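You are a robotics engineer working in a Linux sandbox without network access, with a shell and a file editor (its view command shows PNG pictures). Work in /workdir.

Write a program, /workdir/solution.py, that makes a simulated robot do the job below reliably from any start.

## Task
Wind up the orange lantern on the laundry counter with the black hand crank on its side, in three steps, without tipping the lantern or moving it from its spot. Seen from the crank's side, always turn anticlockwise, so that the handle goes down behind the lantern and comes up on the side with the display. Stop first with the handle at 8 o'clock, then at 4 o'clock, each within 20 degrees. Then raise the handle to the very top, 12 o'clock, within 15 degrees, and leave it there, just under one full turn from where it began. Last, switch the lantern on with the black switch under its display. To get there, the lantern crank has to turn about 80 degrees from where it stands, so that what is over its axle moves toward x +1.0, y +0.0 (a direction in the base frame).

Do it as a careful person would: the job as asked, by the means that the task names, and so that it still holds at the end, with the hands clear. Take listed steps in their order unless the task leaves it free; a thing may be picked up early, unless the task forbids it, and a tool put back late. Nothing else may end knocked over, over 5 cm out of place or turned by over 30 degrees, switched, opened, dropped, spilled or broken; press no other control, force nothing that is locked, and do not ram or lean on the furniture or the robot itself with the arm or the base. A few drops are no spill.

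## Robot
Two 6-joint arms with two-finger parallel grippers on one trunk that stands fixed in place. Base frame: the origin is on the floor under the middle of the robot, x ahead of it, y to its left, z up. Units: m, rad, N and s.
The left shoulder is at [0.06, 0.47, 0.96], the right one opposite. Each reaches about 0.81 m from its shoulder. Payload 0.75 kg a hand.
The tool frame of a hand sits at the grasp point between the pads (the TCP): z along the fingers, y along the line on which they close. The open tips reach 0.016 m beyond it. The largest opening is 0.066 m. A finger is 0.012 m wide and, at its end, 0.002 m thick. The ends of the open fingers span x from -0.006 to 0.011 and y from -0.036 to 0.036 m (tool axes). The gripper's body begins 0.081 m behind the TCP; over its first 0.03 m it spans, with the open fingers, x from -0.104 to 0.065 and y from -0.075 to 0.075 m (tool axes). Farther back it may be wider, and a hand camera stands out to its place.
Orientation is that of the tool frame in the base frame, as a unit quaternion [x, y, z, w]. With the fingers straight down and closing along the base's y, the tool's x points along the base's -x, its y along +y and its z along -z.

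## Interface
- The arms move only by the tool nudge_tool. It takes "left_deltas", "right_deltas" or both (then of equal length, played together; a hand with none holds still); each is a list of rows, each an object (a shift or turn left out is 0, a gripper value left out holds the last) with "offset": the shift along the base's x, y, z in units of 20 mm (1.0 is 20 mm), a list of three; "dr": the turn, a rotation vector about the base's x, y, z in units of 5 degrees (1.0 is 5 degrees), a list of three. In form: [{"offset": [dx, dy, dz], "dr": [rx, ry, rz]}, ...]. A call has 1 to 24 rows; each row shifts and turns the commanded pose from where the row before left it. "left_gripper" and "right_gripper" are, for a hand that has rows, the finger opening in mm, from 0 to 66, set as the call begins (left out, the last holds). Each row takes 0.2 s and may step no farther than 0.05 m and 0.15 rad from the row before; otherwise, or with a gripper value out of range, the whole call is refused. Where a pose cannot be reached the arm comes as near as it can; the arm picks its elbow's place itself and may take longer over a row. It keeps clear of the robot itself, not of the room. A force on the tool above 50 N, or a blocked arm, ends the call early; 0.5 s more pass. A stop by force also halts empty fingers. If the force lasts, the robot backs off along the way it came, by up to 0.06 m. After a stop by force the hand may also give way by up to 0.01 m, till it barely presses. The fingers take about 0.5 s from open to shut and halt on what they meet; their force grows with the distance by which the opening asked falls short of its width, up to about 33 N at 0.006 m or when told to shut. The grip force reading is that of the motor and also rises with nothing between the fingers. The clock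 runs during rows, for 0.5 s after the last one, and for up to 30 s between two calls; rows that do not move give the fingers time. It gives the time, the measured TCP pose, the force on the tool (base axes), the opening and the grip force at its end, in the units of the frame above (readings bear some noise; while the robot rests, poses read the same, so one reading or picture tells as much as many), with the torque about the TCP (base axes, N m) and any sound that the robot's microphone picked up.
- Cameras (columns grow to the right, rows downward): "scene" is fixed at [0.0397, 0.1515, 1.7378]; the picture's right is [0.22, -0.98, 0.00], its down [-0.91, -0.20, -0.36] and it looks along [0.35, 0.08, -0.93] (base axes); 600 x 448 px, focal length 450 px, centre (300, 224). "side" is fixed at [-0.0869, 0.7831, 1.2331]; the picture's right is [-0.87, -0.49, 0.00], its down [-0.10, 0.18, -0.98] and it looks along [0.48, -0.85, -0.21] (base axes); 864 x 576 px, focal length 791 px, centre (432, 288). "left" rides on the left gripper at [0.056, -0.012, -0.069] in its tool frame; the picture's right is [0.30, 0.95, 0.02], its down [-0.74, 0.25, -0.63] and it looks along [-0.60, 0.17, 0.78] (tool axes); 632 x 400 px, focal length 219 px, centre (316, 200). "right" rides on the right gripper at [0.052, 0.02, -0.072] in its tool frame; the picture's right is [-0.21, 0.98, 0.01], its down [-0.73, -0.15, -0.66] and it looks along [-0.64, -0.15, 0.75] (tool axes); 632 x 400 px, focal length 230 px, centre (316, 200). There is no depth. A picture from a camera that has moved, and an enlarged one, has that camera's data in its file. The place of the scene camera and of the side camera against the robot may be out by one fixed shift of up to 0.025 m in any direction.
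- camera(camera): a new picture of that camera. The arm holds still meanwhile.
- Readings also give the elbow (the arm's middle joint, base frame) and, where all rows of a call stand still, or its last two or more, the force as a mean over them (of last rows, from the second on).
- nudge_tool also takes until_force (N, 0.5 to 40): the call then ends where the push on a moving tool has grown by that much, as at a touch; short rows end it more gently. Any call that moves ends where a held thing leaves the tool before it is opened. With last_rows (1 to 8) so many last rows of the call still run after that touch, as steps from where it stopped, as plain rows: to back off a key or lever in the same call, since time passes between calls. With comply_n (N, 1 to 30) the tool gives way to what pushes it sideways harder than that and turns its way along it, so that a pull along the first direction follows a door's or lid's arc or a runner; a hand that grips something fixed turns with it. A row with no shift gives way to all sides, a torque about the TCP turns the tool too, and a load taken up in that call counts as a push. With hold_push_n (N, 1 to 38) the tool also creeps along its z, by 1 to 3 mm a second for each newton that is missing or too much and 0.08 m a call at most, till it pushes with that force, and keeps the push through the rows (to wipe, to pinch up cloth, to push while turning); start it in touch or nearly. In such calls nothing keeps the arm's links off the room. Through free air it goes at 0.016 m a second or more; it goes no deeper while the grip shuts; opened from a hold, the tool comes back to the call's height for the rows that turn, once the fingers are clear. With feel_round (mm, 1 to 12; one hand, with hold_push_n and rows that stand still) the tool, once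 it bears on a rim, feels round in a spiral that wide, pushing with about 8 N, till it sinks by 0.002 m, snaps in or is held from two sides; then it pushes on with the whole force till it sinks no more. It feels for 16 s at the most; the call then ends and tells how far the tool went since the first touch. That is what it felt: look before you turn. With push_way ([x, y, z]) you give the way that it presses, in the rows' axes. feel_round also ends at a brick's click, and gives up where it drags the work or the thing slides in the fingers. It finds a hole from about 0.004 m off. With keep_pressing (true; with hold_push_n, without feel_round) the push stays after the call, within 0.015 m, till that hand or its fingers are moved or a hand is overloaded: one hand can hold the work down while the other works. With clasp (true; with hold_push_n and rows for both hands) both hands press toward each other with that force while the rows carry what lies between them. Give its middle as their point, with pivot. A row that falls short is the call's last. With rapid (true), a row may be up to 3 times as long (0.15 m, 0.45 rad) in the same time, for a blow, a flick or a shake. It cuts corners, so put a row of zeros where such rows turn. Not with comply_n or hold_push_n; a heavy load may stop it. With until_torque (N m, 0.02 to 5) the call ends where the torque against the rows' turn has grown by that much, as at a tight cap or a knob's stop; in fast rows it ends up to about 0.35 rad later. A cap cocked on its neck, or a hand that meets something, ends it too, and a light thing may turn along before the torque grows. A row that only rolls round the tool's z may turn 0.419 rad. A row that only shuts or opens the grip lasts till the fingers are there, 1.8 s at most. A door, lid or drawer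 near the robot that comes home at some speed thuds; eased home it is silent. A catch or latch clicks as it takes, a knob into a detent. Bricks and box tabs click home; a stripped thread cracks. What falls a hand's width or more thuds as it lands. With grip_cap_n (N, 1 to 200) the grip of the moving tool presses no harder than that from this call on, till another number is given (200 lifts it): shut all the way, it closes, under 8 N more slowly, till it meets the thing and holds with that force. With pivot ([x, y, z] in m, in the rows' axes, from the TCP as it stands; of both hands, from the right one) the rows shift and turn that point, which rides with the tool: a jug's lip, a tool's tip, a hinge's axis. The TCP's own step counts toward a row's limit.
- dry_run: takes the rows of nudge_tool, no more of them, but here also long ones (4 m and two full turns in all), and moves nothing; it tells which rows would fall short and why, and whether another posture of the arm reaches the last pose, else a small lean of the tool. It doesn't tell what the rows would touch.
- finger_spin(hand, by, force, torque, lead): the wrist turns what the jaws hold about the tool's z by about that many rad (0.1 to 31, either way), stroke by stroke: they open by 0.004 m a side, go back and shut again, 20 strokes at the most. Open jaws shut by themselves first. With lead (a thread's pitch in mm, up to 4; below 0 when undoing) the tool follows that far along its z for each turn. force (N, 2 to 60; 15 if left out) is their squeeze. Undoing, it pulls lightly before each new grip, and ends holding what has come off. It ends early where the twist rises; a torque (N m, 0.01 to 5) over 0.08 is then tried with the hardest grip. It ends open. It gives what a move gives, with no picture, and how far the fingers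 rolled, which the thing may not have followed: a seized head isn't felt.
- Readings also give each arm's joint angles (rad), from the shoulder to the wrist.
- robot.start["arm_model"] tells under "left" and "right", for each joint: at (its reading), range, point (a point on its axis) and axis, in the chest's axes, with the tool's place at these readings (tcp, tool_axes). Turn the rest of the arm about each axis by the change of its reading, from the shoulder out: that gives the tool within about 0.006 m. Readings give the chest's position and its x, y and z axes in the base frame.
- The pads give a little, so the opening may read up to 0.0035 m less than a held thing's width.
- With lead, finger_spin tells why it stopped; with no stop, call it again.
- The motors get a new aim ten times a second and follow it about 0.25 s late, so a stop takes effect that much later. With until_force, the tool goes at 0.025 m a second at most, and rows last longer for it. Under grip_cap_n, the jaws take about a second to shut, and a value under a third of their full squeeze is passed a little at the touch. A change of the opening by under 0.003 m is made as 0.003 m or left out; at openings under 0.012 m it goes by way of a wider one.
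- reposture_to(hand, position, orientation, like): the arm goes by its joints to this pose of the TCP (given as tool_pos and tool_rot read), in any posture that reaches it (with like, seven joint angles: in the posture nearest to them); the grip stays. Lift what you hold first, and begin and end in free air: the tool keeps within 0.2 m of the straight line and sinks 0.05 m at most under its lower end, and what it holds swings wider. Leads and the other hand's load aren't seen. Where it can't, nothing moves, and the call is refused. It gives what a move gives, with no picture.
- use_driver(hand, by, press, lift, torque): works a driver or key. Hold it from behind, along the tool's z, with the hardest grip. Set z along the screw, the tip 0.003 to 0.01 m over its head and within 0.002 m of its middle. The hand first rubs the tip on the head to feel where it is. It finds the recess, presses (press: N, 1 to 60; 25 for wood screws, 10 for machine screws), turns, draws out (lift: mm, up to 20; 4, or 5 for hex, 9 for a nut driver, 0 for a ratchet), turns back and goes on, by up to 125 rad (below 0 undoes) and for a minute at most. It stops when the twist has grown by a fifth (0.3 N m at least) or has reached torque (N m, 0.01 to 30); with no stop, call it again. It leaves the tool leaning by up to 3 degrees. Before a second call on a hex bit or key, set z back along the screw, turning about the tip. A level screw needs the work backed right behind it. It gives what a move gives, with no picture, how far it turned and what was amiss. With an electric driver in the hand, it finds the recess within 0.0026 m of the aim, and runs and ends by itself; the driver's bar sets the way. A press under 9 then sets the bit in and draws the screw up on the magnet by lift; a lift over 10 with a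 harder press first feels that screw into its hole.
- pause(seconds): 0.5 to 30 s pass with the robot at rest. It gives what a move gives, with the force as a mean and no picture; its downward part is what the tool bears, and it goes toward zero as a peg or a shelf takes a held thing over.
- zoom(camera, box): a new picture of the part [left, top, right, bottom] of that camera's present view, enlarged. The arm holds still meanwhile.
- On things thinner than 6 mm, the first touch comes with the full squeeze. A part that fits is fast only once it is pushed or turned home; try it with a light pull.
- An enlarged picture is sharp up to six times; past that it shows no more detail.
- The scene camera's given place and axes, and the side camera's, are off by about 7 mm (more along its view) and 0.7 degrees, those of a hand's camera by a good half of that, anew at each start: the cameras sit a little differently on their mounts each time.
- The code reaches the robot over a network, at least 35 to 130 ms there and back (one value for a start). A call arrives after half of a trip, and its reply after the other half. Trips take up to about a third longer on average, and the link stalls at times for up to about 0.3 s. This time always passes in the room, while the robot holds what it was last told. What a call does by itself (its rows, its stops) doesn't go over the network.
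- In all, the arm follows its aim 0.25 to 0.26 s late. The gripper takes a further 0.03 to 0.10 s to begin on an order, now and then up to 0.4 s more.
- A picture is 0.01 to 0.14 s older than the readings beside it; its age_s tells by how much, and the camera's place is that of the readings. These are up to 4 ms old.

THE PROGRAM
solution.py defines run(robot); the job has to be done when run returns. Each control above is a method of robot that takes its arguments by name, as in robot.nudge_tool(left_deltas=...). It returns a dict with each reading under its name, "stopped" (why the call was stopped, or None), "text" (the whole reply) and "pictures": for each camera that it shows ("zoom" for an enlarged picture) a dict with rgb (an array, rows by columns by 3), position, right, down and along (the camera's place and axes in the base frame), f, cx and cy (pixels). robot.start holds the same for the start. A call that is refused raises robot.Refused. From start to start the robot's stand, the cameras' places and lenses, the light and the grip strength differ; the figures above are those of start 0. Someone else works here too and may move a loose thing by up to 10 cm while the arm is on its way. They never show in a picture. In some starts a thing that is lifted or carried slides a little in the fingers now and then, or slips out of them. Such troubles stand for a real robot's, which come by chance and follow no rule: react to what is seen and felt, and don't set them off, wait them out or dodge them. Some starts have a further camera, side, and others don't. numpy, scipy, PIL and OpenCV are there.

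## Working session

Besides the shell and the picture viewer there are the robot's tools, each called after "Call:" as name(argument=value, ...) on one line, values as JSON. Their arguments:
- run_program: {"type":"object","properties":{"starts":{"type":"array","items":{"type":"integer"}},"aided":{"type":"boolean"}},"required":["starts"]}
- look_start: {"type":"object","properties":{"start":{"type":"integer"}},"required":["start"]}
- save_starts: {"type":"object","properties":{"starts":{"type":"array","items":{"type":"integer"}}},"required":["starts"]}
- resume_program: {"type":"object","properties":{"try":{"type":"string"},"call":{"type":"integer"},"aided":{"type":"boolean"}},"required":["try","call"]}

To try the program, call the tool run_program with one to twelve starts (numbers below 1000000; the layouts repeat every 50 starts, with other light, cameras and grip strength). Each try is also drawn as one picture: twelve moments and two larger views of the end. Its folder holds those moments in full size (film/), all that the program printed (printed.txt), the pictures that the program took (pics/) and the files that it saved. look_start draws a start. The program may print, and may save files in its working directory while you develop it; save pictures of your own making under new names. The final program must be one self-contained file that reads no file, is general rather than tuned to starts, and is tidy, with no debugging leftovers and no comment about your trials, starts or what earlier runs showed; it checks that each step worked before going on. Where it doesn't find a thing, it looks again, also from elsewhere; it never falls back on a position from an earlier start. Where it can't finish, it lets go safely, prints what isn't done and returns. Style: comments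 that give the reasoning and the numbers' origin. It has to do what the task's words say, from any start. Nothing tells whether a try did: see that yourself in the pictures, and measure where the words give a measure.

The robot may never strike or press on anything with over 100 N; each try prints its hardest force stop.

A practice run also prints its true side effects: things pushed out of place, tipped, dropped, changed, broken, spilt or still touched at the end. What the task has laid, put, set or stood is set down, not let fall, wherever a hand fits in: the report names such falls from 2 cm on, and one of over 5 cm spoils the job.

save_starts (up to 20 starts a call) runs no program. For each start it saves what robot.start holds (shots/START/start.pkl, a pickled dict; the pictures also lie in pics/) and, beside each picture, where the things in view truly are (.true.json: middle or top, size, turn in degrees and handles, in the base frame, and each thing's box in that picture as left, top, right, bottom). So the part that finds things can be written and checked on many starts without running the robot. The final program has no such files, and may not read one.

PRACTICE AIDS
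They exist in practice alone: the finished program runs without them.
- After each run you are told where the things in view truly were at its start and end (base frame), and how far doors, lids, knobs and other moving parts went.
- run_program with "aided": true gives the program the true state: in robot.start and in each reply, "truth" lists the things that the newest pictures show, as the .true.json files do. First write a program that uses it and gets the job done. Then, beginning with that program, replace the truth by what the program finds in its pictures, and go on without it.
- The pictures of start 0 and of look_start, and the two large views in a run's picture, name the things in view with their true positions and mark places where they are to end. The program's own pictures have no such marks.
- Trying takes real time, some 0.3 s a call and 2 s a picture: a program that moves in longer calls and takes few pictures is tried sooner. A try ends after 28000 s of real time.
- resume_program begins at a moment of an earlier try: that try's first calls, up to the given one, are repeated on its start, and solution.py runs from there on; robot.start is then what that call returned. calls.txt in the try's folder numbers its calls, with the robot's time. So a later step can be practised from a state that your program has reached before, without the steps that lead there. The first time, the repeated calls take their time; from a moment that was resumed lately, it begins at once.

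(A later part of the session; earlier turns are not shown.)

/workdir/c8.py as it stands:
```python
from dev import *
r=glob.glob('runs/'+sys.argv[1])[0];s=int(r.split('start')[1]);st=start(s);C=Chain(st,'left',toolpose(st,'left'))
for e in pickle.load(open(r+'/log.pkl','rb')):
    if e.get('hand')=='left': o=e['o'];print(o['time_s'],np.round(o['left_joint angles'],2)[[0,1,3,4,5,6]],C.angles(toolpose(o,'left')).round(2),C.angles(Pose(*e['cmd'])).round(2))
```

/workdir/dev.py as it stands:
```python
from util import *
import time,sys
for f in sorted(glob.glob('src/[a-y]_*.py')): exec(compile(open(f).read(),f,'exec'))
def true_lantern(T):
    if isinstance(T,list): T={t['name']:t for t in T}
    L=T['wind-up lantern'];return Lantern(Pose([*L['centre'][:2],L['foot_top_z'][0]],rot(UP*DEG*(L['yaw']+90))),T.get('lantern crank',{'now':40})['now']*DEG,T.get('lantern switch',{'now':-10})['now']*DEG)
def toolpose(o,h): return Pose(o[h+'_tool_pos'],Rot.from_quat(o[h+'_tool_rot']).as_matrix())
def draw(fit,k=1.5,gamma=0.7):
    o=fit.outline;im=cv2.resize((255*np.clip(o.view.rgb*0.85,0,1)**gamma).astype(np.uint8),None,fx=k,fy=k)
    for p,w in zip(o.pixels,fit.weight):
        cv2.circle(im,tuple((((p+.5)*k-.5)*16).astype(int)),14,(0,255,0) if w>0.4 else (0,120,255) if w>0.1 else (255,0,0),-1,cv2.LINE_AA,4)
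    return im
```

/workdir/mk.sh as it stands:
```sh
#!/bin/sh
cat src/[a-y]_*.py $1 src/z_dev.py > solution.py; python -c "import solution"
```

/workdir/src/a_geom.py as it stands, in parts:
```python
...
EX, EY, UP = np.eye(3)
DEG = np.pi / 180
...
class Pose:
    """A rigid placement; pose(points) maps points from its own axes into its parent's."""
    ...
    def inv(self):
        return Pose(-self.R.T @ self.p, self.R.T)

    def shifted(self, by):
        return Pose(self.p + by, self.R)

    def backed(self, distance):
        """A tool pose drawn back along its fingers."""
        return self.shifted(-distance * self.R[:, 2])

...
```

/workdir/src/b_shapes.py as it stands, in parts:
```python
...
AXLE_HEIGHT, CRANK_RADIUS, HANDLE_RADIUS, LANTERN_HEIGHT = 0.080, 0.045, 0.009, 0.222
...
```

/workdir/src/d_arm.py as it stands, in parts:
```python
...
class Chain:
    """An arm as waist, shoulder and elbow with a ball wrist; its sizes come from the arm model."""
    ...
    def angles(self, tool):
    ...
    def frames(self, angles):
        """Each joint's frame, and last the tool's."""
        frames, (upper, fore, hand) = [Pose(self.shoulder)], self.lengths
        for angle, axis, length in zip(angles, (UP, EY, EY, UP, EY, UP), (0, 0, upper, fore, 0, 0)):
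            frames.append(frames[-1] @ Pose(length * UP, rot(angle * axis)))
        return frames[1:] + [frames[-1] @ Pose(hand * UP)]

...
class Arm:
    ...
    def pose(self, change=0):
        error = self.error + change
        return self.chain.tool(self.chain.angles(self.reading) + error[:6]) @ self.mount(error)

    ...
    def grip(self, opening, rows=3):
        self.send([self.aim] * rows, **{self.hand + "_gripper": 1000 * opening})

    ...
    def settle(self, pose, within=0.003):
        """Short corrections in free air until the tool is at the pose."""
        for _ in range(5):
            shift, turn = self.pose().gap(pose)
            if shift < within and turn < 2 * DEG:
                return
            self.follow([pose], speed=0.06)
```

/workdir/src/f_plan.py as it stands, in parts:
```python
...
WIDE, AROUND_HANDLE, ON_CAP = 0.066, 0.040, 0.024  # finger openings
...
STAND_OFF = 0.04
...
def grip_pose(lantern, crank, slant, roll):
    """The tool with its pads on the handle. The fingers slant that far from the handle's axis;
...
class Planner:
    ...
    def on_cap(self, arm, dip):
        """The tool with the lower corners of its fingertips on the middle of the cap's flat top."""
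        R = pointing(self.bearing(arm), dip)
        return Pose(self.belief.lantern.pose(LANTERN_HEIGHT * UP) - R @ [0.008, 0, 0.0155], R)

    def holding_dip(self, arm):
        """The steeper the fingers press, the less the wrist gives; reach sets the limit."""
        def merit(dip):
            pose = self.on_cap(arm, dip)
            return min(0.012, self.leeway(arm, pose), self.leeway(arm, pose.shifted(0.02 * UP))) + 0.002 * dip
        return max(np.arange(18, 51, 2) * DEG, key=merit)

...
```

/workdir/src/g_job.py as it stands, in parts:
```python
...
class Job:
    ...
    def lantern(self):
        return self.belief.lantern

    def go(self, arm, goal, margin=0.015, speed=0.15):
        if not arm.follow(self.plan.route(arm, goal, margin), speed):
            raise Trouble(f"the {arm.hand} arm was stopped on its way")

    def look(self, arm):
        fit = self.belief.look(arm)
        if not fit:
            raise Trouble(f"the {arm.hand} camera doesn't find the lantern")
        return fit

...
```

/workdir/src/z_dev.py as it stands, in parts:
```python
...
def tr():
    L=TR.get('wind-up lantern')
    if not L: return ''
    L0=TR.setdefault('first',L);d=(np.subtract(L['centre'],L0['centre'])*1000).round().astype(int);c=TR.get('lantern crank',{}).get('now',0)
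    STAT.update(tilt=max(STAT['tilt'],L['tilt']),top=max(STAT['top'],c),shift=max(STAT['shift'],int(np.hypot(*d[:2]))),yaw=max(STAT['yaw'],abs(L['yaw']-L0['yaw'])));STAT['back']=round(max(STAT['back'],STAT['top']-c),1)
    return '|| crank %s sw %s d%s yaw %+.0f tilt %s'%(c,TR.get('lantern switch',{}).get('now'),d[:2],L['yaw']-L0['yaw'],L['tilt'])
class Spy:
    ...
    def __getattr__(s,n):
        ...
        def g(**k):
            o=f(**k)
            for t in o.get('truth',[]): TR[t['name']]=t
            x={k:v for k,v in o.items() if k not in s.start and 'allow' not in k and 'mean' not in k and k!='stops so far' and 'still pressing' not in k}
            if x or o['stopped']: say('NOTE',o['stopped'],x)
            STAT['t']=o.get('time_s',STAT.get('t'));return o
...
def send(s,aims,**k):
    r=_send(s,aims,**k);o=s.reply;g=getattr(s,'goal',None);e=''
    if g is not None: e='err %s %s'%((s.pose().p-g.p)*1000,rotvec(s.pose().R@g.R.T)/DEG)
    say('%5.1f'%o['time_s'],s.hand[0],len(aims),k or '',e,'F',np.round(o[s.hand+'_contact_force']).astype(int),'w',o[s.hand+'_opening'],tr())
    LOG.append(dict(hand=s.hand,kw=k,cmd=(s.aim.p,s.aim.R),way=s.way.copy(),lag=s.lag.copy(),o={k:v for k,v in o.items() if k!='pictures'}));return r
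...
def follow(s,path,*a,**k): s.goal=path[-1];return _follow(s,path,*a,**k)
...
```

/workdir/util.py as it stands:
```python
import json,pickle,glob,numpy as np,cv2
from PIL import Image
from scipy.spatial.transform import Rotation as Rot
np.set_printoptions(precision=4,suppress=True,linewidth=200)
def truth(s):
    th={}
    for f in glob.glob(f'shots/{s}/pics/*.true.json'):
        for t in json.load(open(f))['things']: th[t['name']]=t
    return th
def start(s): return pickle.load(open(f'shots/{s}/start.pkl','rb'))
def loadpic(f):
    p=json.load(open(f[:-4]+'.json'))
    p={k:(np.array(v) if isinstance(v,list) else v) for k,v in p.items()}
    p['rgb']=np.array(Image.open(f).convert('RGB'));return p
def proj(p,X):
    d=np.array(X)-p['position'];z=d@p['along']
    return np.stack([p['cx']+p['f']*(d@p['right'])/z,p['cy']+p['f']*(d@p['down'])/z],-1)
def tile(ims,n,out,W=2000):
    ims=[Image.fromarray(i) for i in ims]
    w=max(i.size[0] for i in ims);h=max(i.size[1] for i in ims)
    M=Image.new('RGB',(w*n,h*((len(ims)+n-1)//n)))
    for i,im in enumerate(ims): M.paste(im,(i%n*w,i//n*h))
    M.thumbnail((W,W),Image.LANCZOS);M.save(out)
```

View /workdir/runs/012_start1/film.png

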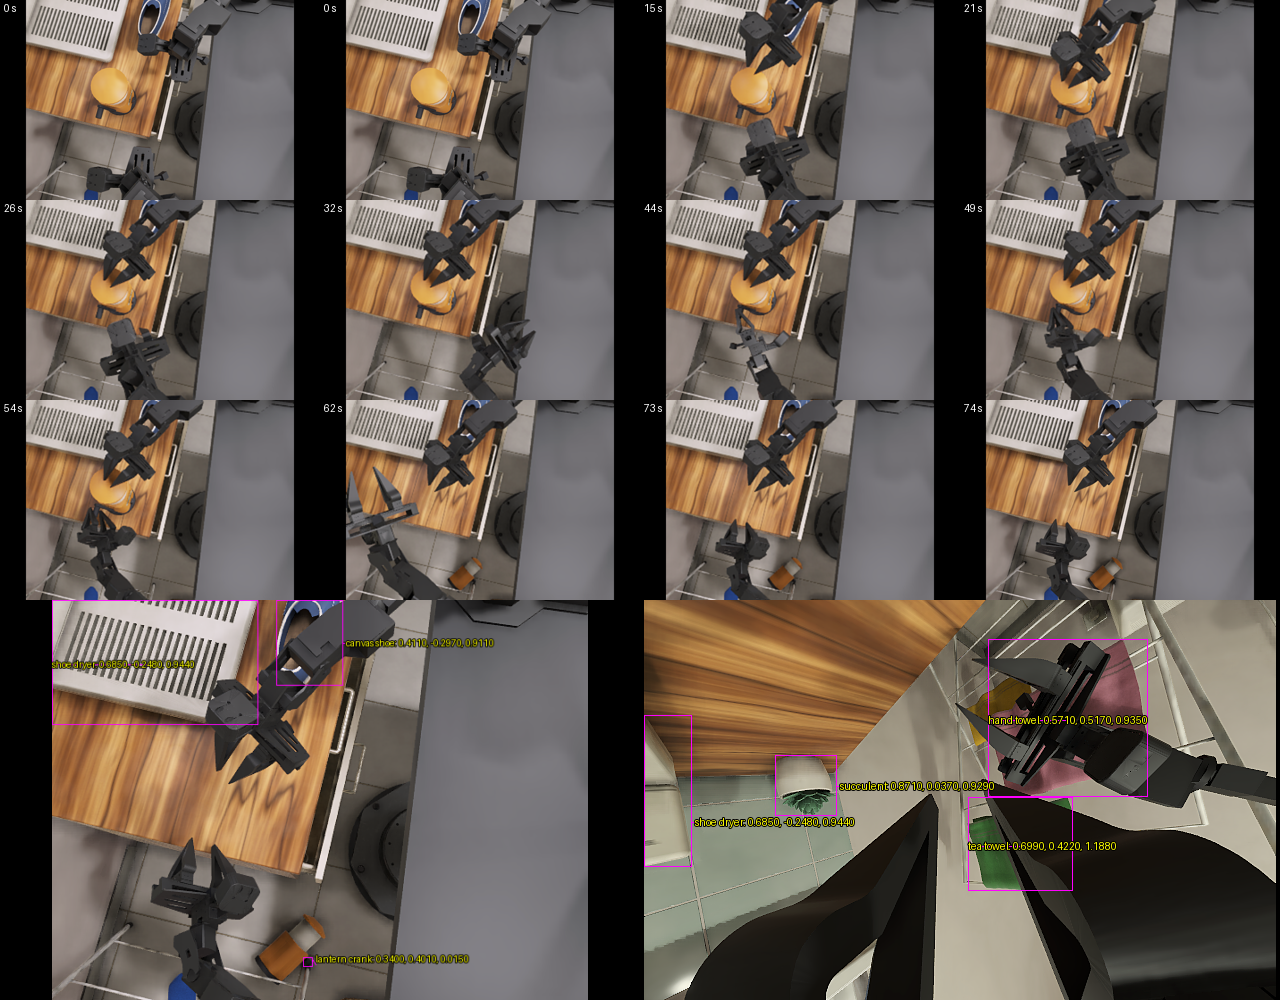

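```bash
cd /workdir && cat > c9.py <<'E'
from dev import *
np.set_printoptions(precision=2)
def jac(C,q):
    F=C.frames(q);W=np.array([f.R@a for f,a in zip(F,(UP,EY,EY,UP,EY,UP))]);return np.vstack([np.cross(W,F[-1].p-np.array([f.p for f in F[:6]])).T,W.T])
for r in sys.argv[1:]:
  r=glob.glob('runs/'+r)[0];s=int(r.split('start')[1]);st=start(s)
  for h in('left','right'):
    C=Chain(st,h,toolpose(st,h));E=[];T=[]
    for e in pickle.load(open(r+'/log.pkl','rb')):
        if 'cmd' in e and e.get('hand')==h and 'hold_push_n' not in e['kw']:
            o=e['o'];q=C.angles(toolpose(o,h));E.append(q-C.angles(Pose(*e['cmd'])));T.append(jac(C,q).T@np.r_[o[h+'_contact_force'],o[h+'_ft_torque']])
            if '012' in r and h=='left': print(o['time_s'],(E[-1]*1000).round(),T[-1])
    E=np.array(E);T=np.array(T)
    if len(E)>5: print(r,h,'k',np.array([np.std(T[:,j])/np.std(E[:,j]) for j in range(6)]).round(),'r',np.array([np.corrcoef(T[:,j],E[:,j])[0,1] for j in range(6)]),'Tmax',T.max(0),'Tmin',T.min(0))
E
python c9.py '012*' '011*' '010*' '008*' 009_start18 009_start1; cat runs/010*/printed.txt | cut -c1-140 | tail -32; cat exp6.py
```

```text
9.9 [  8.  26.  -7. -20.  12.  14.] [ 0.74 -0.87 -5.03 -0.32 -2.97  0.03]
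25.8 [  8.  27.  -7. -19.  14.  13.] [ 1.07 -0.16 -4.49 -0.21 -2.91 -0.01]
37.5 [  1. -10.   6.  32. -15. -16.] [-2.21 -2.63  1.23  1.21  2.02  0.09]
39.8 [  7. -16.   9.  35. -27. -26.] [-0.21 -2.93  0.94  0.55  1.57  0.02]
41.6 [  6. -13.   9.  32. -21. -20.] [-0.78 -3.23  0.77  0.71  2.08  0.09]
43.6 [ -1. -10.  10.  25. -23. -17.] [-2.07 -1.23  2.03  1.11  1.54 -0.03]
44.6 [ -2.  -7.  10.  22. -25. -15.] [-1.5  -2.13  0.99  0.72  1.44  0.02]
46.3 [ -0.  -8.   7.  26. -23. -17.] [-1.93 -2.24  0.57  0.67  1.24 -0.04]
49.1 [  1.   8.  -2.  39.   3. -20.] [-0.19 -0.36  1.5   0.62  0.74  0.21]
51.2 [0. 0. 0. 0. 0. 0.] [-0.62 -6.93 -3.32 -0.59  1.83  0.34]
52.0 [0. 0. 0. 0. 0. 0.] [-0.71 -7.61 -4.44 -0.8   1.92  0.43]
53.4 [ -2.  19.   6.   8.  -6. -22.] [ 0.79 -4.51 -4.04 -1.13  0.37  0.08]
54.3 [0. 0. 0. 0. 0. 0.] [ 1.52 -4.68 -4.91 -1.35  0.16  0.15]
73.6 [ -2.   3.   8.  10.   1. -12.] [ 0.6  -2.14 -1.99 -0.8  -0.4  -0.09]
runs/012_start1 left k [317. 161. 460.  45. 118.  11.] r [ 0.29  0.23  0.69  0.7  -0.73  0.22] Tmax [ 1.52 -0.16  2.03  1.21  2.08  0.43] Tmin [-2.21 -7.61 -5.03 -1.35 -2.97 -0.09]
runs/012_start1 right k [346. 201. 550.  34. 682.  11.] r [ 0.11 -0.51  0.17  0.02  0.09  0.38] Tmax [0.68 5.09 7.8  0.16 5.74 0.05] Tmin [-0.74 -2.67 -7.27 -0.15 -5.71 -0.1 ]
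runs/011_start1 left k [468.  69. 240.  17. 192.   2.] r [ 0.86  0.86  0.75 -0.73 -0.85 -0.78] Tmax [2.22 2.51 5.03 1.11 5.8  0.1 ] Tmin [-4.52 -1.56 -3.06 -0.47 -1.76 -0.04]
runs/010_start1 left k [768. 330. 417. 166. 196.  11.] r [ 0.35 -0.62  0.93  0.79 -0.83  0.92] Tmax [3.29 1.3  4.68 1.16 4.73 0.44] Tmin [-3.73 -4.62 -5.26 -1.38 -1.68  0.01]
runs/008_start1 left k [394. 195. 531. 111. 124.  12.] r [-0.07  0.91  0.55  0.75  0.58  0.61] Tmax [1.13 3.05 4.45 0.96 3.56 0.07] Tmin [ -3.06 -10.77  -8.34  -3.06  -1.7   -0.12]
runs/008_start1 right k [1072.  233.  510.    5.  214.    5.] r [ 0.37  0.93  0.97  0.91  0.68 -0.85] Tmax [0.47 2.03 6.05 0.48 3.48 0.35] Tmin [ -2.14 -18.4  -18.85  -0.01  -7.69  -0.09]
runs/009_start18 left k [211. 134. 472.  19. 342.  12.] r [0.48 0.76 0.81 0.24 0.4  0.07] Tmax [0.72 3.59 4.67 0.26 1.93 0.15] Tmin [-0.99 -2.98 -4.31 -0.2  -2.53 -0.18]
runs/009_start18 right k [159. 154. 553.  16. 350.   9.] r [ 0.55  0.69  0.69  0.16  0.19 -0.14] Tmax [1.18 5.52 5.07 0.22 3.39 0.14] Tmin [-0.97 -3.47 -4.82 -0.2  -3.53 -0.14]
runs/009_start1 left k [459. 133. 503. 241. 466.  10.] r [0.11 0.77 0.73 0.08 0.31 0.21] Tmax [2.37 4.14 4.27 1.15 4.1  0.07] Tmin [-2.99 -2.81 -4.08 -0.82 -3.8  -0.09]
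runs/009_start1 right k [257. 167. 393.  13. 363.  11.] r [ 0.25  0.65  0.81  0.09 -0.16  0.33] Tmax [0.88 5.24 5.16 0.14 2.86 0.13] Tmin [-1.15 -4.62 -5.21 -0.21 -3.76 -0.13]
NOTE None {'right_still pressing with': 25}
l err [-2.3 -1.3 -2.1] [-0.6  1.4 -2. ] F [9.4, -3.1, 8.5] 0.0179 40.3 [[0.48, 0.047, 0.985], -96.0, 0]
     -5 [ 0.0904  0.4273 -0.82  ] 32.7 [17.0, 15.6, 34.3]
NOTE None {'right_still pressing with': 25}
l err [-2.8 -2.8 -2.7] [-0.2  1.6 -1.6] F [10.8, -3.5, 7.3] 0.0178 40.3 [[0.48, 0.047, 0.985], -96.0, 0]
     -5 [ 0.0834  0.5271 -0.86  ] 33.1 [16.4, 15.9, 34.7]
NOTE None {'right_still pressing with': 25}
l err [-3.4 -0.5 -2.7] [ 0.2  0.1 -1.9] F [-16.7, 6.1, 0.5] 0.0173 40.3 [[0.48, 0.048, 0.985], -95.0, 0]
     5 [ 0.1369 -0.3814  0.    ] 33.2 [16.9, 15.2, 34.5]
NOTE None {'right_still pressing with': 25}
l err [-2.8  0.4 -3.2] [ 0.2 -0.2 -1.8] F [-16.7, 4.7, 0.2] 0.0173 40.4 [[0.48, 0.048, 0.985], -95.0, 0]
     5 [ 0.3198 -0.5591  0.01  ] 32.9 [17.1, 15.4, 34.0]
NOTE None {'right_still pressing with': 25}
l err [-2.   1.6 -3.8] [ 0.1 -0.1 -1.7] F [-17.9, 6.8, 0.6] 0.0171 40.4 [[0.48, 0.048, 0.985], -95.0, 0]
     5 [-0.0243 -0.5129  0.13  ] 32.8 [17.5, 15.2, 33.5]
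NOTE None {'right_still pressing with': 25}
l err [-1.1  2.4 -3.3] [ 0.2 -0.3 -1.5] F [-17.9, 7.8, -0.8] 0.017 40.4 [[0.48, 0.048, 0.985], -95.0, 0]
     5 [ 0.2001 -0.5674  0.01  ] 32.9 [16.6, 15.4, 35.0]
NOTE None {'right_still pressing with': 25}
l err [-0.3  3.2 -3.9] [ 0.   0.2 -1.2] F [-20.2, 9.9, 0.5] 0.017 40.5 [[0.48, 0.048, 0.985], -95.0, 0]
     5 [-0.0941 -0.5178  0.03  ] 33.1 [16.0, 14.5, 34.5]
NOTE None {'right_still pressing with': 25}
l err [ 0.2  3.9 -4.3] [-0.  -0.2 -1.1] F [-23.5, 11.6, -0.8] 0.0168 40.5 [[0.48, 0.048, 0.985], -95.0, 0]
     5 [ 0.1175 -0.5331  0.1   ] 32.5 [15.6, 14.8, 35.4]
NOTE None {'right_still pressing with': 25}
l err [ 1.2  4.3 -4.1] [-0.1 -0.3 -1. ] F [-22.1, 10.0, 0.5] 0.0168 40.5 [[0.48, 0.048, 0.985], -95.0, 0]
     5 [ 0.1834 -0.7591  0.17  ] 33.5 [15.9, 15.2, 34.6]
NOTE None {'right_still pressing with': 25}
l err [ 1.6  5.2 -4.6] [-0.1 -0.1 -0.7] F [-23.1, 12.7, 0.1] 0.0166 40.6 [[0.48, 0.048, 0.985], -95.0, 0]
     5 [ 0.1623 -0.6001  0.14  ] 32.8 [16.1, 12.8, 34.2]
NOTE None {'right_still pressing with': 25}
l err [ 1.   3.5 -4.5] [0.1 1.  0. ] F [-23.3, 10.0, -3.9] 0.0494 40.6 [[0.48, 0.048, 0.985], -95.0, 0]
def run(robot):
    log=[]
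    th={t['name']:t for t in robot.start['truth']};L=th['wind-up lantern']
    C=np.array([*L['centre'][:2],L['foot_top_z'][0]]);RL=rot(UP*np.radians(L['yaw']+90))
    A=Arm(robot,'left',log);B=Arm(robot,'right',log)
    R=RL@gripR(np.radians(42),np.radians(np.clip((-105-L['yaw']),0,40)),1)
    H=lambda t:C+RL@np.array([0.045*np.sin(np.radians(t)),0.074,0.08+0.045*np.cos(np.radians(t))])
    A.go(H(40)-0.07*R[:,2],R)
    h=C-SH['right'];h[2]=0;h/=np.linalg.norm(h);e=np.radians(25)
    z=h*np.cos(e)-UP*np.sin(e);y=np.cross(UP,h);RB=np.column_stack([np.cross(y,z),y,z])
    T=C+0.222*UP
    B.go(T+0.07*UP-0.12*h,RB,grip=24)
    B.go(T+0.05*UP-0.008*h,RB)
    B.go(T+0.015*UP-0.008*h,RB)
    B.path([(B.p,B.R)]*15,hold_push_n=25,push_way=[0,0,-1],keep_pressing=True)

    A.go(H(40),R,step=0.01)
    A.path([(A.p,A.R)]*4,grip=0)
    for d in (0,-5,-5,-5,-5,5,5,5,5,5,5,5,5):
        A.go(A.p,rot(RL[:,1]*np.radians(d))@A.R,turn=0.03);print('    ',d,RL.T@A.o['left_ft_torque'],A.o['left_finger_force'],A.o['right_contact_force'])
    A.path([(A.p,A.R)]*3,grip=50)
    pickle.dump(log,open('log.pkl','wb'))
```

```bash
cd /workdir && cat > e1.py <<'E'

def jac(C,q):
    F=C.frames(q);W=np.array([f.R@a for f,a in zip(F,(UP,EY,EY,UP,EY,UP))]);return np.vstack([np.cross(W,F[-1].p-np.array([f.p for f in F[:6]])).T,W.T])
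def hold(self):
    arm, dip = self.holder, self.plan.holding_dip(self.holder)
    self.go(arm, self.plan.on_cap(arm, dip).shifted(0.02 * UP).backed(0.05), 0.025)
    self.look(arm)
    arm.grip(0.036)
    self.go(arm, self.plan.on_cap(arm, dip).shifted(0.02 * UP), speed=0.06)
    self.look(arm)
    arm.settle(self.plan.on_cap(arm, dip).shifted(0.008 * UP))
    arm.send([arm.aim] * 15, hold_push_n=34, push_way=[0, 0, -1], keep_pressing=True)
    self.belief.look(arm,learn=False)
Job.hold=hold
def wind(self):
    arm=self.worker;arm.grip(AROUND_HANDLE)
    at=lambda th,ph: grip_pose(self.lantern,th*DEG,50*DEG,ph*DEG)
    self.go(arm, at(40,30).backed(STAND_OFF));self.look(arm)
    arm.settle(at(40,30).backed(0.025));arm.follow([at(40,30).backed(d) for d in (0.015, 0.007, 0)], 0.05)
    self.look(arm);arm.settle(at(40,30), 0.002);arm.grip(0, 4)
    def rep():
        L=self.lantern.pose;h=L.inv()(arm.pose()([0.002,0,-0.003]))-AXLE_HEIGHT*UP;o=arm.reply
        print('th %.0f ph %.0f dz %.0f: tool %.1f r%.1f a%.1f'%(th,ph,dz,np.degrees(np.arctan2(h[0],h[2]))%360,np.hypot(h[0],h[2])*1000,h[1]*1000),'F',L.R.T@o['left_contact_force'],'T',(L.R.T@o['left_ft_torque']*100).round(),'Rt',np.round(o['right_contact_force']),o['left_opening'],tr()[3:].replace('sw -10.0',''))
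    th,ph,dz=40,30,0
    for dth,dph,ddz in [(0,-3,8)]*3+[(8,-8,0)]*4+[(6,-12,0)]*2+[(6,0,0)]*5:
        th+=dth;ph+=dph;dz+=ddz
        if not arm.follow([at(th,ph).shifted(-dz/1000*UP)],0.04,free=False): break
        rep()
        if STAT['tilt']>3 or STAT['yaw']>12: break
    self.lantern.crank=TR['lantern crank']['now']*DEG;self.belief.look(arm,learn=False)
Job.wind=wind
E
sed -i "s/and k!='stops so far'/and k not in('stops so far','taken') and 'times;' not in k/" src/z_dev.py; ./mk.sh e1.py
```

```text
(no output)
```

Call:
run_program(starts=[1,3], aided=true)

```text
start 1: the program ran to its end; ended at 59 s after 40 calls; force stops 0; side effects: lantern is still touched; lantern crank is still touched; picture: runs/013_start1/film.png
truly, at the start (base frame, m): lantern crank middle [0.506, 0.106, 0.98], turned to 40.0 degrees (shut 0.0, open 360.0); lantern switch middle [0.43, 0.051, 0.919], turned to -10.0 degrees (shut -10.0, open 10.0); wind-up lantern middle [0.48, 0.047, 0.985], turned -94.0 degrees; canvas shoe middle [0.411, -0.297, 0.911], turned -8.0 degrees; hand towel middle [0.571, 0.517, 0.936], its own corners [[0.398, 0.509, 0.818], [0.72, 0.492, 0.807], [0.733, 0.507, 0.839], [0.42, 0.553, 0.819]], 12% lying open; tea towel middle [0.699, 0.421, 1.188], its own corners [[0.555, 0.431, 1.085], [0.826, 0.394, 1.094], [0.838, 0.422, 1.087], [0.567, 0.449, 1.096]], 12% lying open
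truly, at the end (base frame, m): lantern crank middle [0.506, 0.096, 0.942], turned to 110.1 degrees (shut 0.0, open 360.0); lantern switch middle [0.422, 0.038, 0.919], turned to -10.0 degrees (shut -10.0, open 10.0); wind-up lantern middle [0.472, 0.036, 0.985], turned -92.0 degrees; succulent middle [0.871, 0.037, 0.929], turned 15.0 degrees; shoe dryer middle [0.685, -0.248, 0.944], turned -95.0 degrees; hand towel middle [0.571, 0.517, 0.936], its own corners [[0.398, 0.509, 0.818], [0.72, 0.492, 0.807], [0.733, 0.507, 0.839], [0.42, 0.553, 0.819]], 12% lying open; canvas shoe middle [0.411, -0.297, 0.911], turned -8.0 degrees; sewing drawer middle [0.522, -0.194, 0.64], slid to 0.0 (shut 0.0, open 0.39); tea towel middle [0.699, 0.421, 1.188], its own corners [[0.555, 0.431, 1.085], [0.826, 0.394, 1.094], [0.838, 0.422, 1.087], [0.567, 0.449, 1.096]], 12% lying open
truly, parts that move: lantern crank turns from 0 (shut) to 360 (open) degrees: 40 at the start, 40 to 110.1 on the way, 110.1 at the end; lantern switch turns from -10 (shut) to 10 (open) degrees: -10 at the start, -10 to -10 on the way, -10 at the end; sewing drawer slides from 0 (shut) to 390 (open) mm: 0 at the start, 0 to 0 on the way, 0 at the end
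th 40 ph 27 dz 8: tool 42.2 r46.1 a79.1 F [-18.4   7.3   1.9] T [  9. -61.  11.] Rt [16. 19. 35.] 0.015 crank 40.0  d[0 0] yaw -1 tilt 0
th 40 ph 24 dz 16: tool 43.8 r46.0 a79.3 F [-19.    9.2   6.2] T [ -1. -44.   5.] Rt [16. 18. 35.] 0.015 crank 42.1  d[0 0] yaw -1 tilt 0
th 40 ph 21 dz 24: tool 46.9 r46.0 a79.1 F [-17.2   8.6   9.4] T [-10. -36.   8.] Rt [16. 18. 35.] 0.0149 crank 45.4  d[0 0] yaw -1 tilt 0
th 48 ph 13 dz 24: tool 56.2 r46.7 a79.1 F [-18.9   9.3   9.2] T [-17. -32.  11.] Rt [14. 18. 35.] 0.0147 crank 54.8  d[0 0] yaw -1 tilt 0
th 56 ph 5 dz 24: tool 65.0 r48.2 a78.3 F [-19.8  10.    9.3] T [-23. -26.   9.] Rt [14. 17. 33.] 0.0147 crank 63.7  d[ 1 -1] yaw -2 tilt 0
th 64 ph -3 dz 24: tool 72.4 r48.8 a78.2 F [-21.2  11.4  10.2] T [ -7. -32.   8.] Rt [15. 19. 35.] 0.0147 crank 71.9  d[ 1 -1] yaw -2 tilt 0
th 72 ph -11 dz 24: tool 82.4 r50.1 a78.5 F [-0.1  4.4 13.9] T [ 19. -22. -12.] Rt [12. 16. 32.] 0.0147 crank 79.8  d[ 3 -5] yaw -3 tilt 0
th 78 ph -23 dz 24: tool 95.9 r46.5 a82.7 F [-6.1  6.4  6.5] T [  4. -65.  11.] Rt [10. 14. 30.] 0.0146 crank 89.9  d[ 3 -9] yaw -4 tilt 0
th 84 ph -35 dz 24: tool 117.8 r28.3 a84.8 F [-8.7  1.2  7.7] T [-18. -44.  71.] Rt [ 6.  9. 28.] 0.0142 crank 101.1  d[ -8 -10] yaw +2 tilt 0
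th 90 ph -35 dz 24: tool 119.7 r28.1 a84.6 F [-6.7  5.2 11.3] T [ -8. -23.  58.] Rt [ 6.  9. 28.] 0.0142 crank 101.7  d[ -8 -10] yaw +2 tilt 0
th 96 ph -35 dz 24: tool 129.7 r30.5 a84.4 F [ 9.   1.8 12.8] T [-4. 35. -4.] Rt [ 6.  9. 28.] 0.0139 crank 108.0  d[ -8 -10] yaw +2 tilt 0
th 102 ph -35 dz 24: tool 129.8 r30.6 a84.4 F [ 0.5  5.8 14.4] T [ -6.  51. -15.] Rt [ 6.  8. 28.] 0.0139 crank 108.1  d[ -8 -10] yaw +2 tilt 0
th 108 ph -35 dz 24: tool 129.3 r31.0 a84.1 F [ 0.3  6.6 16.6] T [-13.  42.  -4.] Rt [ 6.  9. 27.] 0.0139 crank 108.1  d[ -8 -10] yaw +2 tilt 0
th 114 ph -35 dz 24: tool 131.8 r32.0 a83.4 F [ 6.8  5.2 19. ] T [ -1.  46. -17.] Rt [ 6.  7. 27.] 0.0138 crank 110.1  d[ -8 -11] yaw +2 tilt 0
{'tilt': 0, 'back': 0, 'top': 110.1, 'shift': 13, 'yaw': 4.0, 't': 58.4} || crank 110.1 sw -10.0 d[ -8 -11] yaw +2 tilt 0

start 3: the program ran to its end; ended at 58 s after 43 calls; force stops 0; side effects: lantern is still touched; lantern crank is still touched; picture: runs/013_start3/film.png
truly, at the start (base frame, m): lantern crank middle [0.478, 0.138, 0.984], turned to 40.0 degrees (shut 0.0, open 360.0); lantern switch middle [0.406, 0.079, 0.923], turned to -10.0 degrees (shut -10.0, open 10.0); wind-up lantern middle [0.455, 0.078, 0.989], turned -91.0 degrees; canvas shoe middle [0.448, -0.257, 0.915], turned 0.0 degrees; hand towel middle [0.49, 0.571, 0.939], its own corners [[0.32, 0.538, 0.822], [0.641, 0.568, 0.811], [0.652, 0.584, 0.843], [0.336, 0.586, 0.823]], 12% lying open; tea towel middle [0.63, 0.495, 1.192], its own corners [[0.487, 0.484, 1.089], [0.76, 0.486, 1.098], [0.768, 0.516, 1.09], [0.496, 0.504, 1.1]], 12% lying open; shoe dryer button middle [0.552, -0.289, 0.898], slid to -0.0 (shut 0.0, open 0.003)
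truly, at the end (base frame, m): lantern crank middle [0.492, 0.135, 0.949], turned to 104.3 degrees (shut 0.0, open 360.0); lantern switch middle [0.406, 0.079, 0.923], turned to -10.0 degrees (shut -10.0, open 10.0); wind-up lantern middle [0.456, 0.076, 0.989], turned -93.0 degrees; succulent middle [0.855, 0.139, 0.927], turned 23.0 degrees; canvas shoe middle [0.448, -0.257, 0.915], turned 0.0 degrees; shoe dryer middle [0.713, -0.17, 0.948], turned -87.0 degrees; sewing drawer middle [0.543, -0.14, 0.644], slid to 0.0 (shut 0.0, open 0.39); shoe dryer button middle [0.552, -0.289, 0.898], slid to -0.0 (shut 0.0, open 0.003); hand towel middle [0.49, 0.571, 0.939], its own corners [[0.32, 0.538, 0.822], [0.641, 0.568, 0.811], [0.652, 0.584, 0.843], [0.336, 0.586, 0.823]], 12% lying open; tea towel middle [0.63, 0.495, 1.192], its own corners [[0.487, 0.484, 1.089], [0.76, 0.486, 1.098], [0.768, 0.516, 1.09], [0.496, 0.504, 1.1]], 12% lying open
truly, parts that move: lantern crank turns from 0 (shut) to 360 (open) degrees: 40 at the start, 40 to 104.3 on the way, 104.3 at the end; lantern switch turns from -10 (shut) to 10 (open) degrees: -10 at the start, -10 to -10 on the way, -10 at the end; shoe dryer button slides from 0 (shut) to 3 (open) mm: -0 at the start, -0 to -0 on the way, -0 at the end; sewing drawer slides from 0 (shut) to 390 (open) mm: 0 at the start, 0 to 0 on the way, 0 at the end
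th 40 ph 27 dz 8: tool 40.9 r44.4 a77.9 F [-16.5   6.9  -0. ] T [-13. -64.  31.] Rt [15. 18. 33.] 0.0148 crank 40.0  d[0 0] yaw +0 tilt 0
th 40 ph 24 dz 16: tool 42.4 r44.9 a77.5 F [-18.2   9.2   5.1] T [  3. -72.  12.] Rt [14. 19. 33.] 0.0147 crank 40.1  d[0 0] yaw +0 tilt 0
th 40 ph 21 dz 24: tool 43.9 r45.0 a77.7 F [-18.8  11.2   9.9] T [  8. -56.  -3.] Rt [15. 19. 32.] 0.0146 crank 41.4  d[0 0] yaw +0 tilt 0
th 48 ph 13 dz 24: tool 52.7 r45.9 a76.8 F [-21.3  13.2  10. ] T [-13. -44. -11.] Rt [14. 18. 33.] 0.0146 crank 49.4  d[ 0 -1] yaw +0 tilt 0
th 56 ph 5 dz 24: tool 61.1 r46.4 a76.7 F [-19.7  10.7   9.7] T [ -8. -49.   2.] Rt [14. 18. 33.] 0.0146 crank 57.6  d[ 1 -1] yaw -1 tilt 0
th 64 ph -3 dz 24: tool 69.2 r46.7 a76.6 F [-20.4  11.6  10.9] T [ -9. -49.   9.] Rt [14. 17. 32.] 0.0146 crank 65.8  d[ 1 -1] yaw -1 tilt 0
th 72 ph -11 dz 24: tool 77.3 r47.4 a75.7 F [-22.5  12.8  10.9] T [-32. -40.   3.] Rt [14. 18. 32.] 0.0146 crank 73.7  d[ 1 -1] yaw -1 tilt 0
th 78 ph -23 dz 24: tool 88.9 r47.7 a75.8 F [-19.6   9.3   9.9] T [ -9. -56.  23.] Rt [13. 17. 33.] 0.0146 crank 86.2  d[ 1 -1] yaw -1 tilt 0
th 84 ph -35 dz 24: tool 97.1 r47.7 a75.9 F [-26.8  13.9   8.3] T [-10. -56.  20.] Rt [15. 18. 33.] 0.0144 crank 94.1  d[ 1 -2] yaw -1 tilt 0
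th 90 ph -35 dz 24: tool 97.3 r47.8 a75.9 F [-14.8   9.7  12.8] T [ -3. -16. -11.] Rt [15. 18. 33.] 0.0144 crank 94.2  d[ 1 -2] yaw -2 tilt 0
th 96 ph -35 dz 24: tool 97.4 r47.9 a75.7 F [-1.   6.7 18.2] T [  7.  30. -57.] Rt [14. 18. 33.] 0.0144 crank 94.2  d[ 1 -2] yaw -2 tilt 0
th 102 ph -35 dz 24: tool 97.6 r48.4 a74.9 F [ 4.7  3.  23.7] T [  3.  29. -20.] Rt [14. 18. 33.] 0.0144 crank 94.5  d[ 1 -2] yaw -2 tilt 0
th 108 ph -35 dz 24: tool 104.4 r48.1 a75.1 F [16.  -1.4 24.3] T [  1.  45. -37.] Rt [14. 17. 32.] 0.014 crank 100.6  d[ 1 -2] yaw -2 tilt 0
th 114 ph -35 dz 24: tool 108.4 r48.2 a75.1 F [19.1 -1.8 25.7] T [  6.  43. -42.] Rt [14. 17. 32.] 0.0139 crank 104.3  d[ 1 -2] yaw -2 tilt 0
{'tilt': 0, 'back': 0, 'top': 104.3, 'shift': 2, 'yaw': 2.0, 't': 57.8} || crank 104.3 sw -10.0 d[ 1 -2] yaw -2 tilt 0
```

```bash
cd /workdir && python c8.py '013_start1' | tail -12; grep -E "NOTE|hold_push|pic" runs/013_start*/trace.txt | cut -c15-150 | grep -v "pic [0-3]"; ls runs/013_start1/film
```

```text
44.6 [ 0.5   0.46  1.38  0.7   0.85 -1.74] [-0.5   0.66  1.19 -0.7   0.85  1.74] [-0.5   0.68  1.2  -0.69  0.82  1.72]
45.9 [ 0.48  0.54  1.24  0.67  1.01 -1.61] [-0.47  0.74  1.05 -0.67  1.01  1.6 ] [-0.48  0.76  1.06 -0.65  0.99  1.59]
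47.1 [ 0.46  0.64  1.08  0.66  1.18 -1.48] [-0.45  0.84  0.88 -0.66  1.19  1.48] [-0.46  0.86  0.9  -0.64  1.16  1.47]
48.4 [ 0.44  0.74  0.91  0.67  1.35 -1.37] [-0.44  0.94  0.71 -0.67  1.35  1.37] [-0.45  0.96  0.72 -0.65  1.33  1.36]
49.7 [ 0.42  0.89  0.68  0.69  1.53 -1.24] [-0.42  1.08  0.48 -0.69  1.53  1.24] [-0.43  1.1   0.5  -0.67  1.51  1.23]
51.2 [ 0.4   1.11  0.32  0.76  1.77 -1.01] [-0.4   1.29  0.14 -0.77  1.77  1.01] [-0.42  1.37  0.02 -0.76  1.81  0.96]
53.0 [ 0.39  1.17  0.28  0.88  1.89 -0.84] [-0.39  1.36  0.09 -0.88  1.89  0.85] [-0.4   1.41  0.02 -0.86  1.92  0.83]
54.1 [ 0.39  1.18  0.26  0.88  1.9  -0.84] [-0.39  1.37  0.07 -0.88  1.9   0.84] [-0.41  1.41  0.02 -0.85  1.91  0.84]
55.2 [ 0.39  1.18  0.29  0.88  1.89 -0.86] [-0.39  1.37  0.09 -0.88  1.89  0.86] [-0.41  1.42  0.02 -0.85  1.91  0.84]
56.2 [ 0.39  1.18  0.29  0.88  1.89 -0.86] [-0.39  1.37  0.09 -0.88  1.89  0.86] [-0.41  1.43  0.02 -0.85  1.91  0.85]
57.3 [ 0.39  1.17  0.3   0.88  1.88 -0.87] [-0.39  1.36  0.11 -0.88  1.88  0.87] [-0.41  1.44  0.02 -0.85  1.9   0.85]
58.4 [ 0.39  1.17  0.31  0.88  1.88 -0.88] [-0.39  1.37  0.1  -0.88  1.88  0.88] [-0.42  1.44  0.02 -0.85  1.9   0.86]
1/trace.txt:   pic 4 q0.70 n154 [-4.3  1.4  0.5] [ 0.3  0.5 -0.3 -0. ] crank 40.0 sup 0.00 0 || crank 40.0 sw -10.0 d[0 0] yaw +0 tilt 0
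1/trace.txt:   pic 5 q0.69 n181 [-1.2 -0.1 -0.1] [ 0.1  0.4 -0.2  0. ] crank 40.0 sup 0.00 0 || crank 40.0 sw -10.0 d[0 0] yaw +0 tilt 0
1/trace.txt: 27.2 r 15 {'hold_push_n': 34, 'push_way': [0, 0, -1], 'keep_pressing': True} err [-4.4 -6.  -8.1] [ 5.9 -5.3  0.4] F [12 15
1/trace.txt:   pic 6 q0.79 n272 [-0.4 -0.7 -0.7] [-0.1  0.2  0.1  0. ] crank 40.0 sup 0.00 0 || crank 40.0 sw -10.0 d[0 0] yaw +0 tilt 0
1/trace.txt:   pic 7 q0.69 n383 [-0.9 -2.   4.4] [-0.5  0.7 -0.9 -0.5] crank 39.5 sup 0.74 80 || crank 40.0 sw -10.0 d[0 0] yaw +0 tilt 
1/trace.txt:   pic 8 q0.64 n444 [0.7 0.1 0.4] [-0.1  0.1 -0.1 -0. ] crank 39.5 sup 0.54 82 || crank 40.0 sw -10.0 d[0 0] yaw +0 tilt 0
1/trace.txt:   pic 9 q0.68 n239 [-11.5   3.5  -0.8] [0.1 0.6 0.5 0. ] crank 110.1 sup 0.05 9 || crank 110.1 sw -10.0 d[ -8 -11] yaw +2 t
3/trace.txt:   pic 4 q0.79 n83 [-0.7 -1.6 -0.2] [-0.1  0.1 -0.1  0. ] crank 40.0 sup 0.00 0 || crank 40.0 sw -10.0 d[0 0] yaw +0 tilt 0
3/trace.txt:   pic 5 q0.77 n129 [-0.4 -0.   0.1] [0.  0.1 0.1 0. ] crank 40.0 sup 0.00 0 || crank 40.0 sw -10.0 d[0 0] yaw +0 tilt 0
3/trace.txt: 25.8 r 15 {'hold_push_n': 34, 'push_way': [0, 0, -1], 'keep_pressing': True} err [-3.4 -8.3 -8.9] [ 6.6 -3.8 -0.7] F [13 17
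3/trace.txt:   pic 6 q0.74 n191 [-0.9  0.6 -0. ] [-0.4 -0.1 -0.1 -0. ] crank 40.0 sup 0.00 0 || crank 40.0 sw -10.0 d[0 0] yaw +0 tilt 0
3/trace.txt:   pic 7 q0.65 n451 [-0.8 -2.   0.6] [ 0.   0.5 -0.6 -0.4] crank 39.7 sup 0.74 96 || crank 40.0 sw -10.0 d[0 0] yaw +0 tilt 
3/trace.txt:   pic 8 q0.65 n423 [-0.3 -0.2 -0. ] [ 0.   0.1 -0.2 -0.1] crank 39.6 sup 0.56 101 || crank 40.0 sw -10.0 d[0 0] yaw +0 tilt
3/trace.txt:   pic 9 q0.67 n242 [ 1.9 -0.   0.9] [-0.3 -0.1 -1.5 -0.2] crank 104.1 sup 0.38 57 || crank 104.3 sw -10.0 d[ 1 -2] yaw -2 t
00_0s.png
01_0s.png
02_5s.png
03_11s.png
04_16s.png
05_21s.png
06_33s.png
07_38s.png
08_43s.png
09_50s.png
10_55s.png
11_59s.png
```

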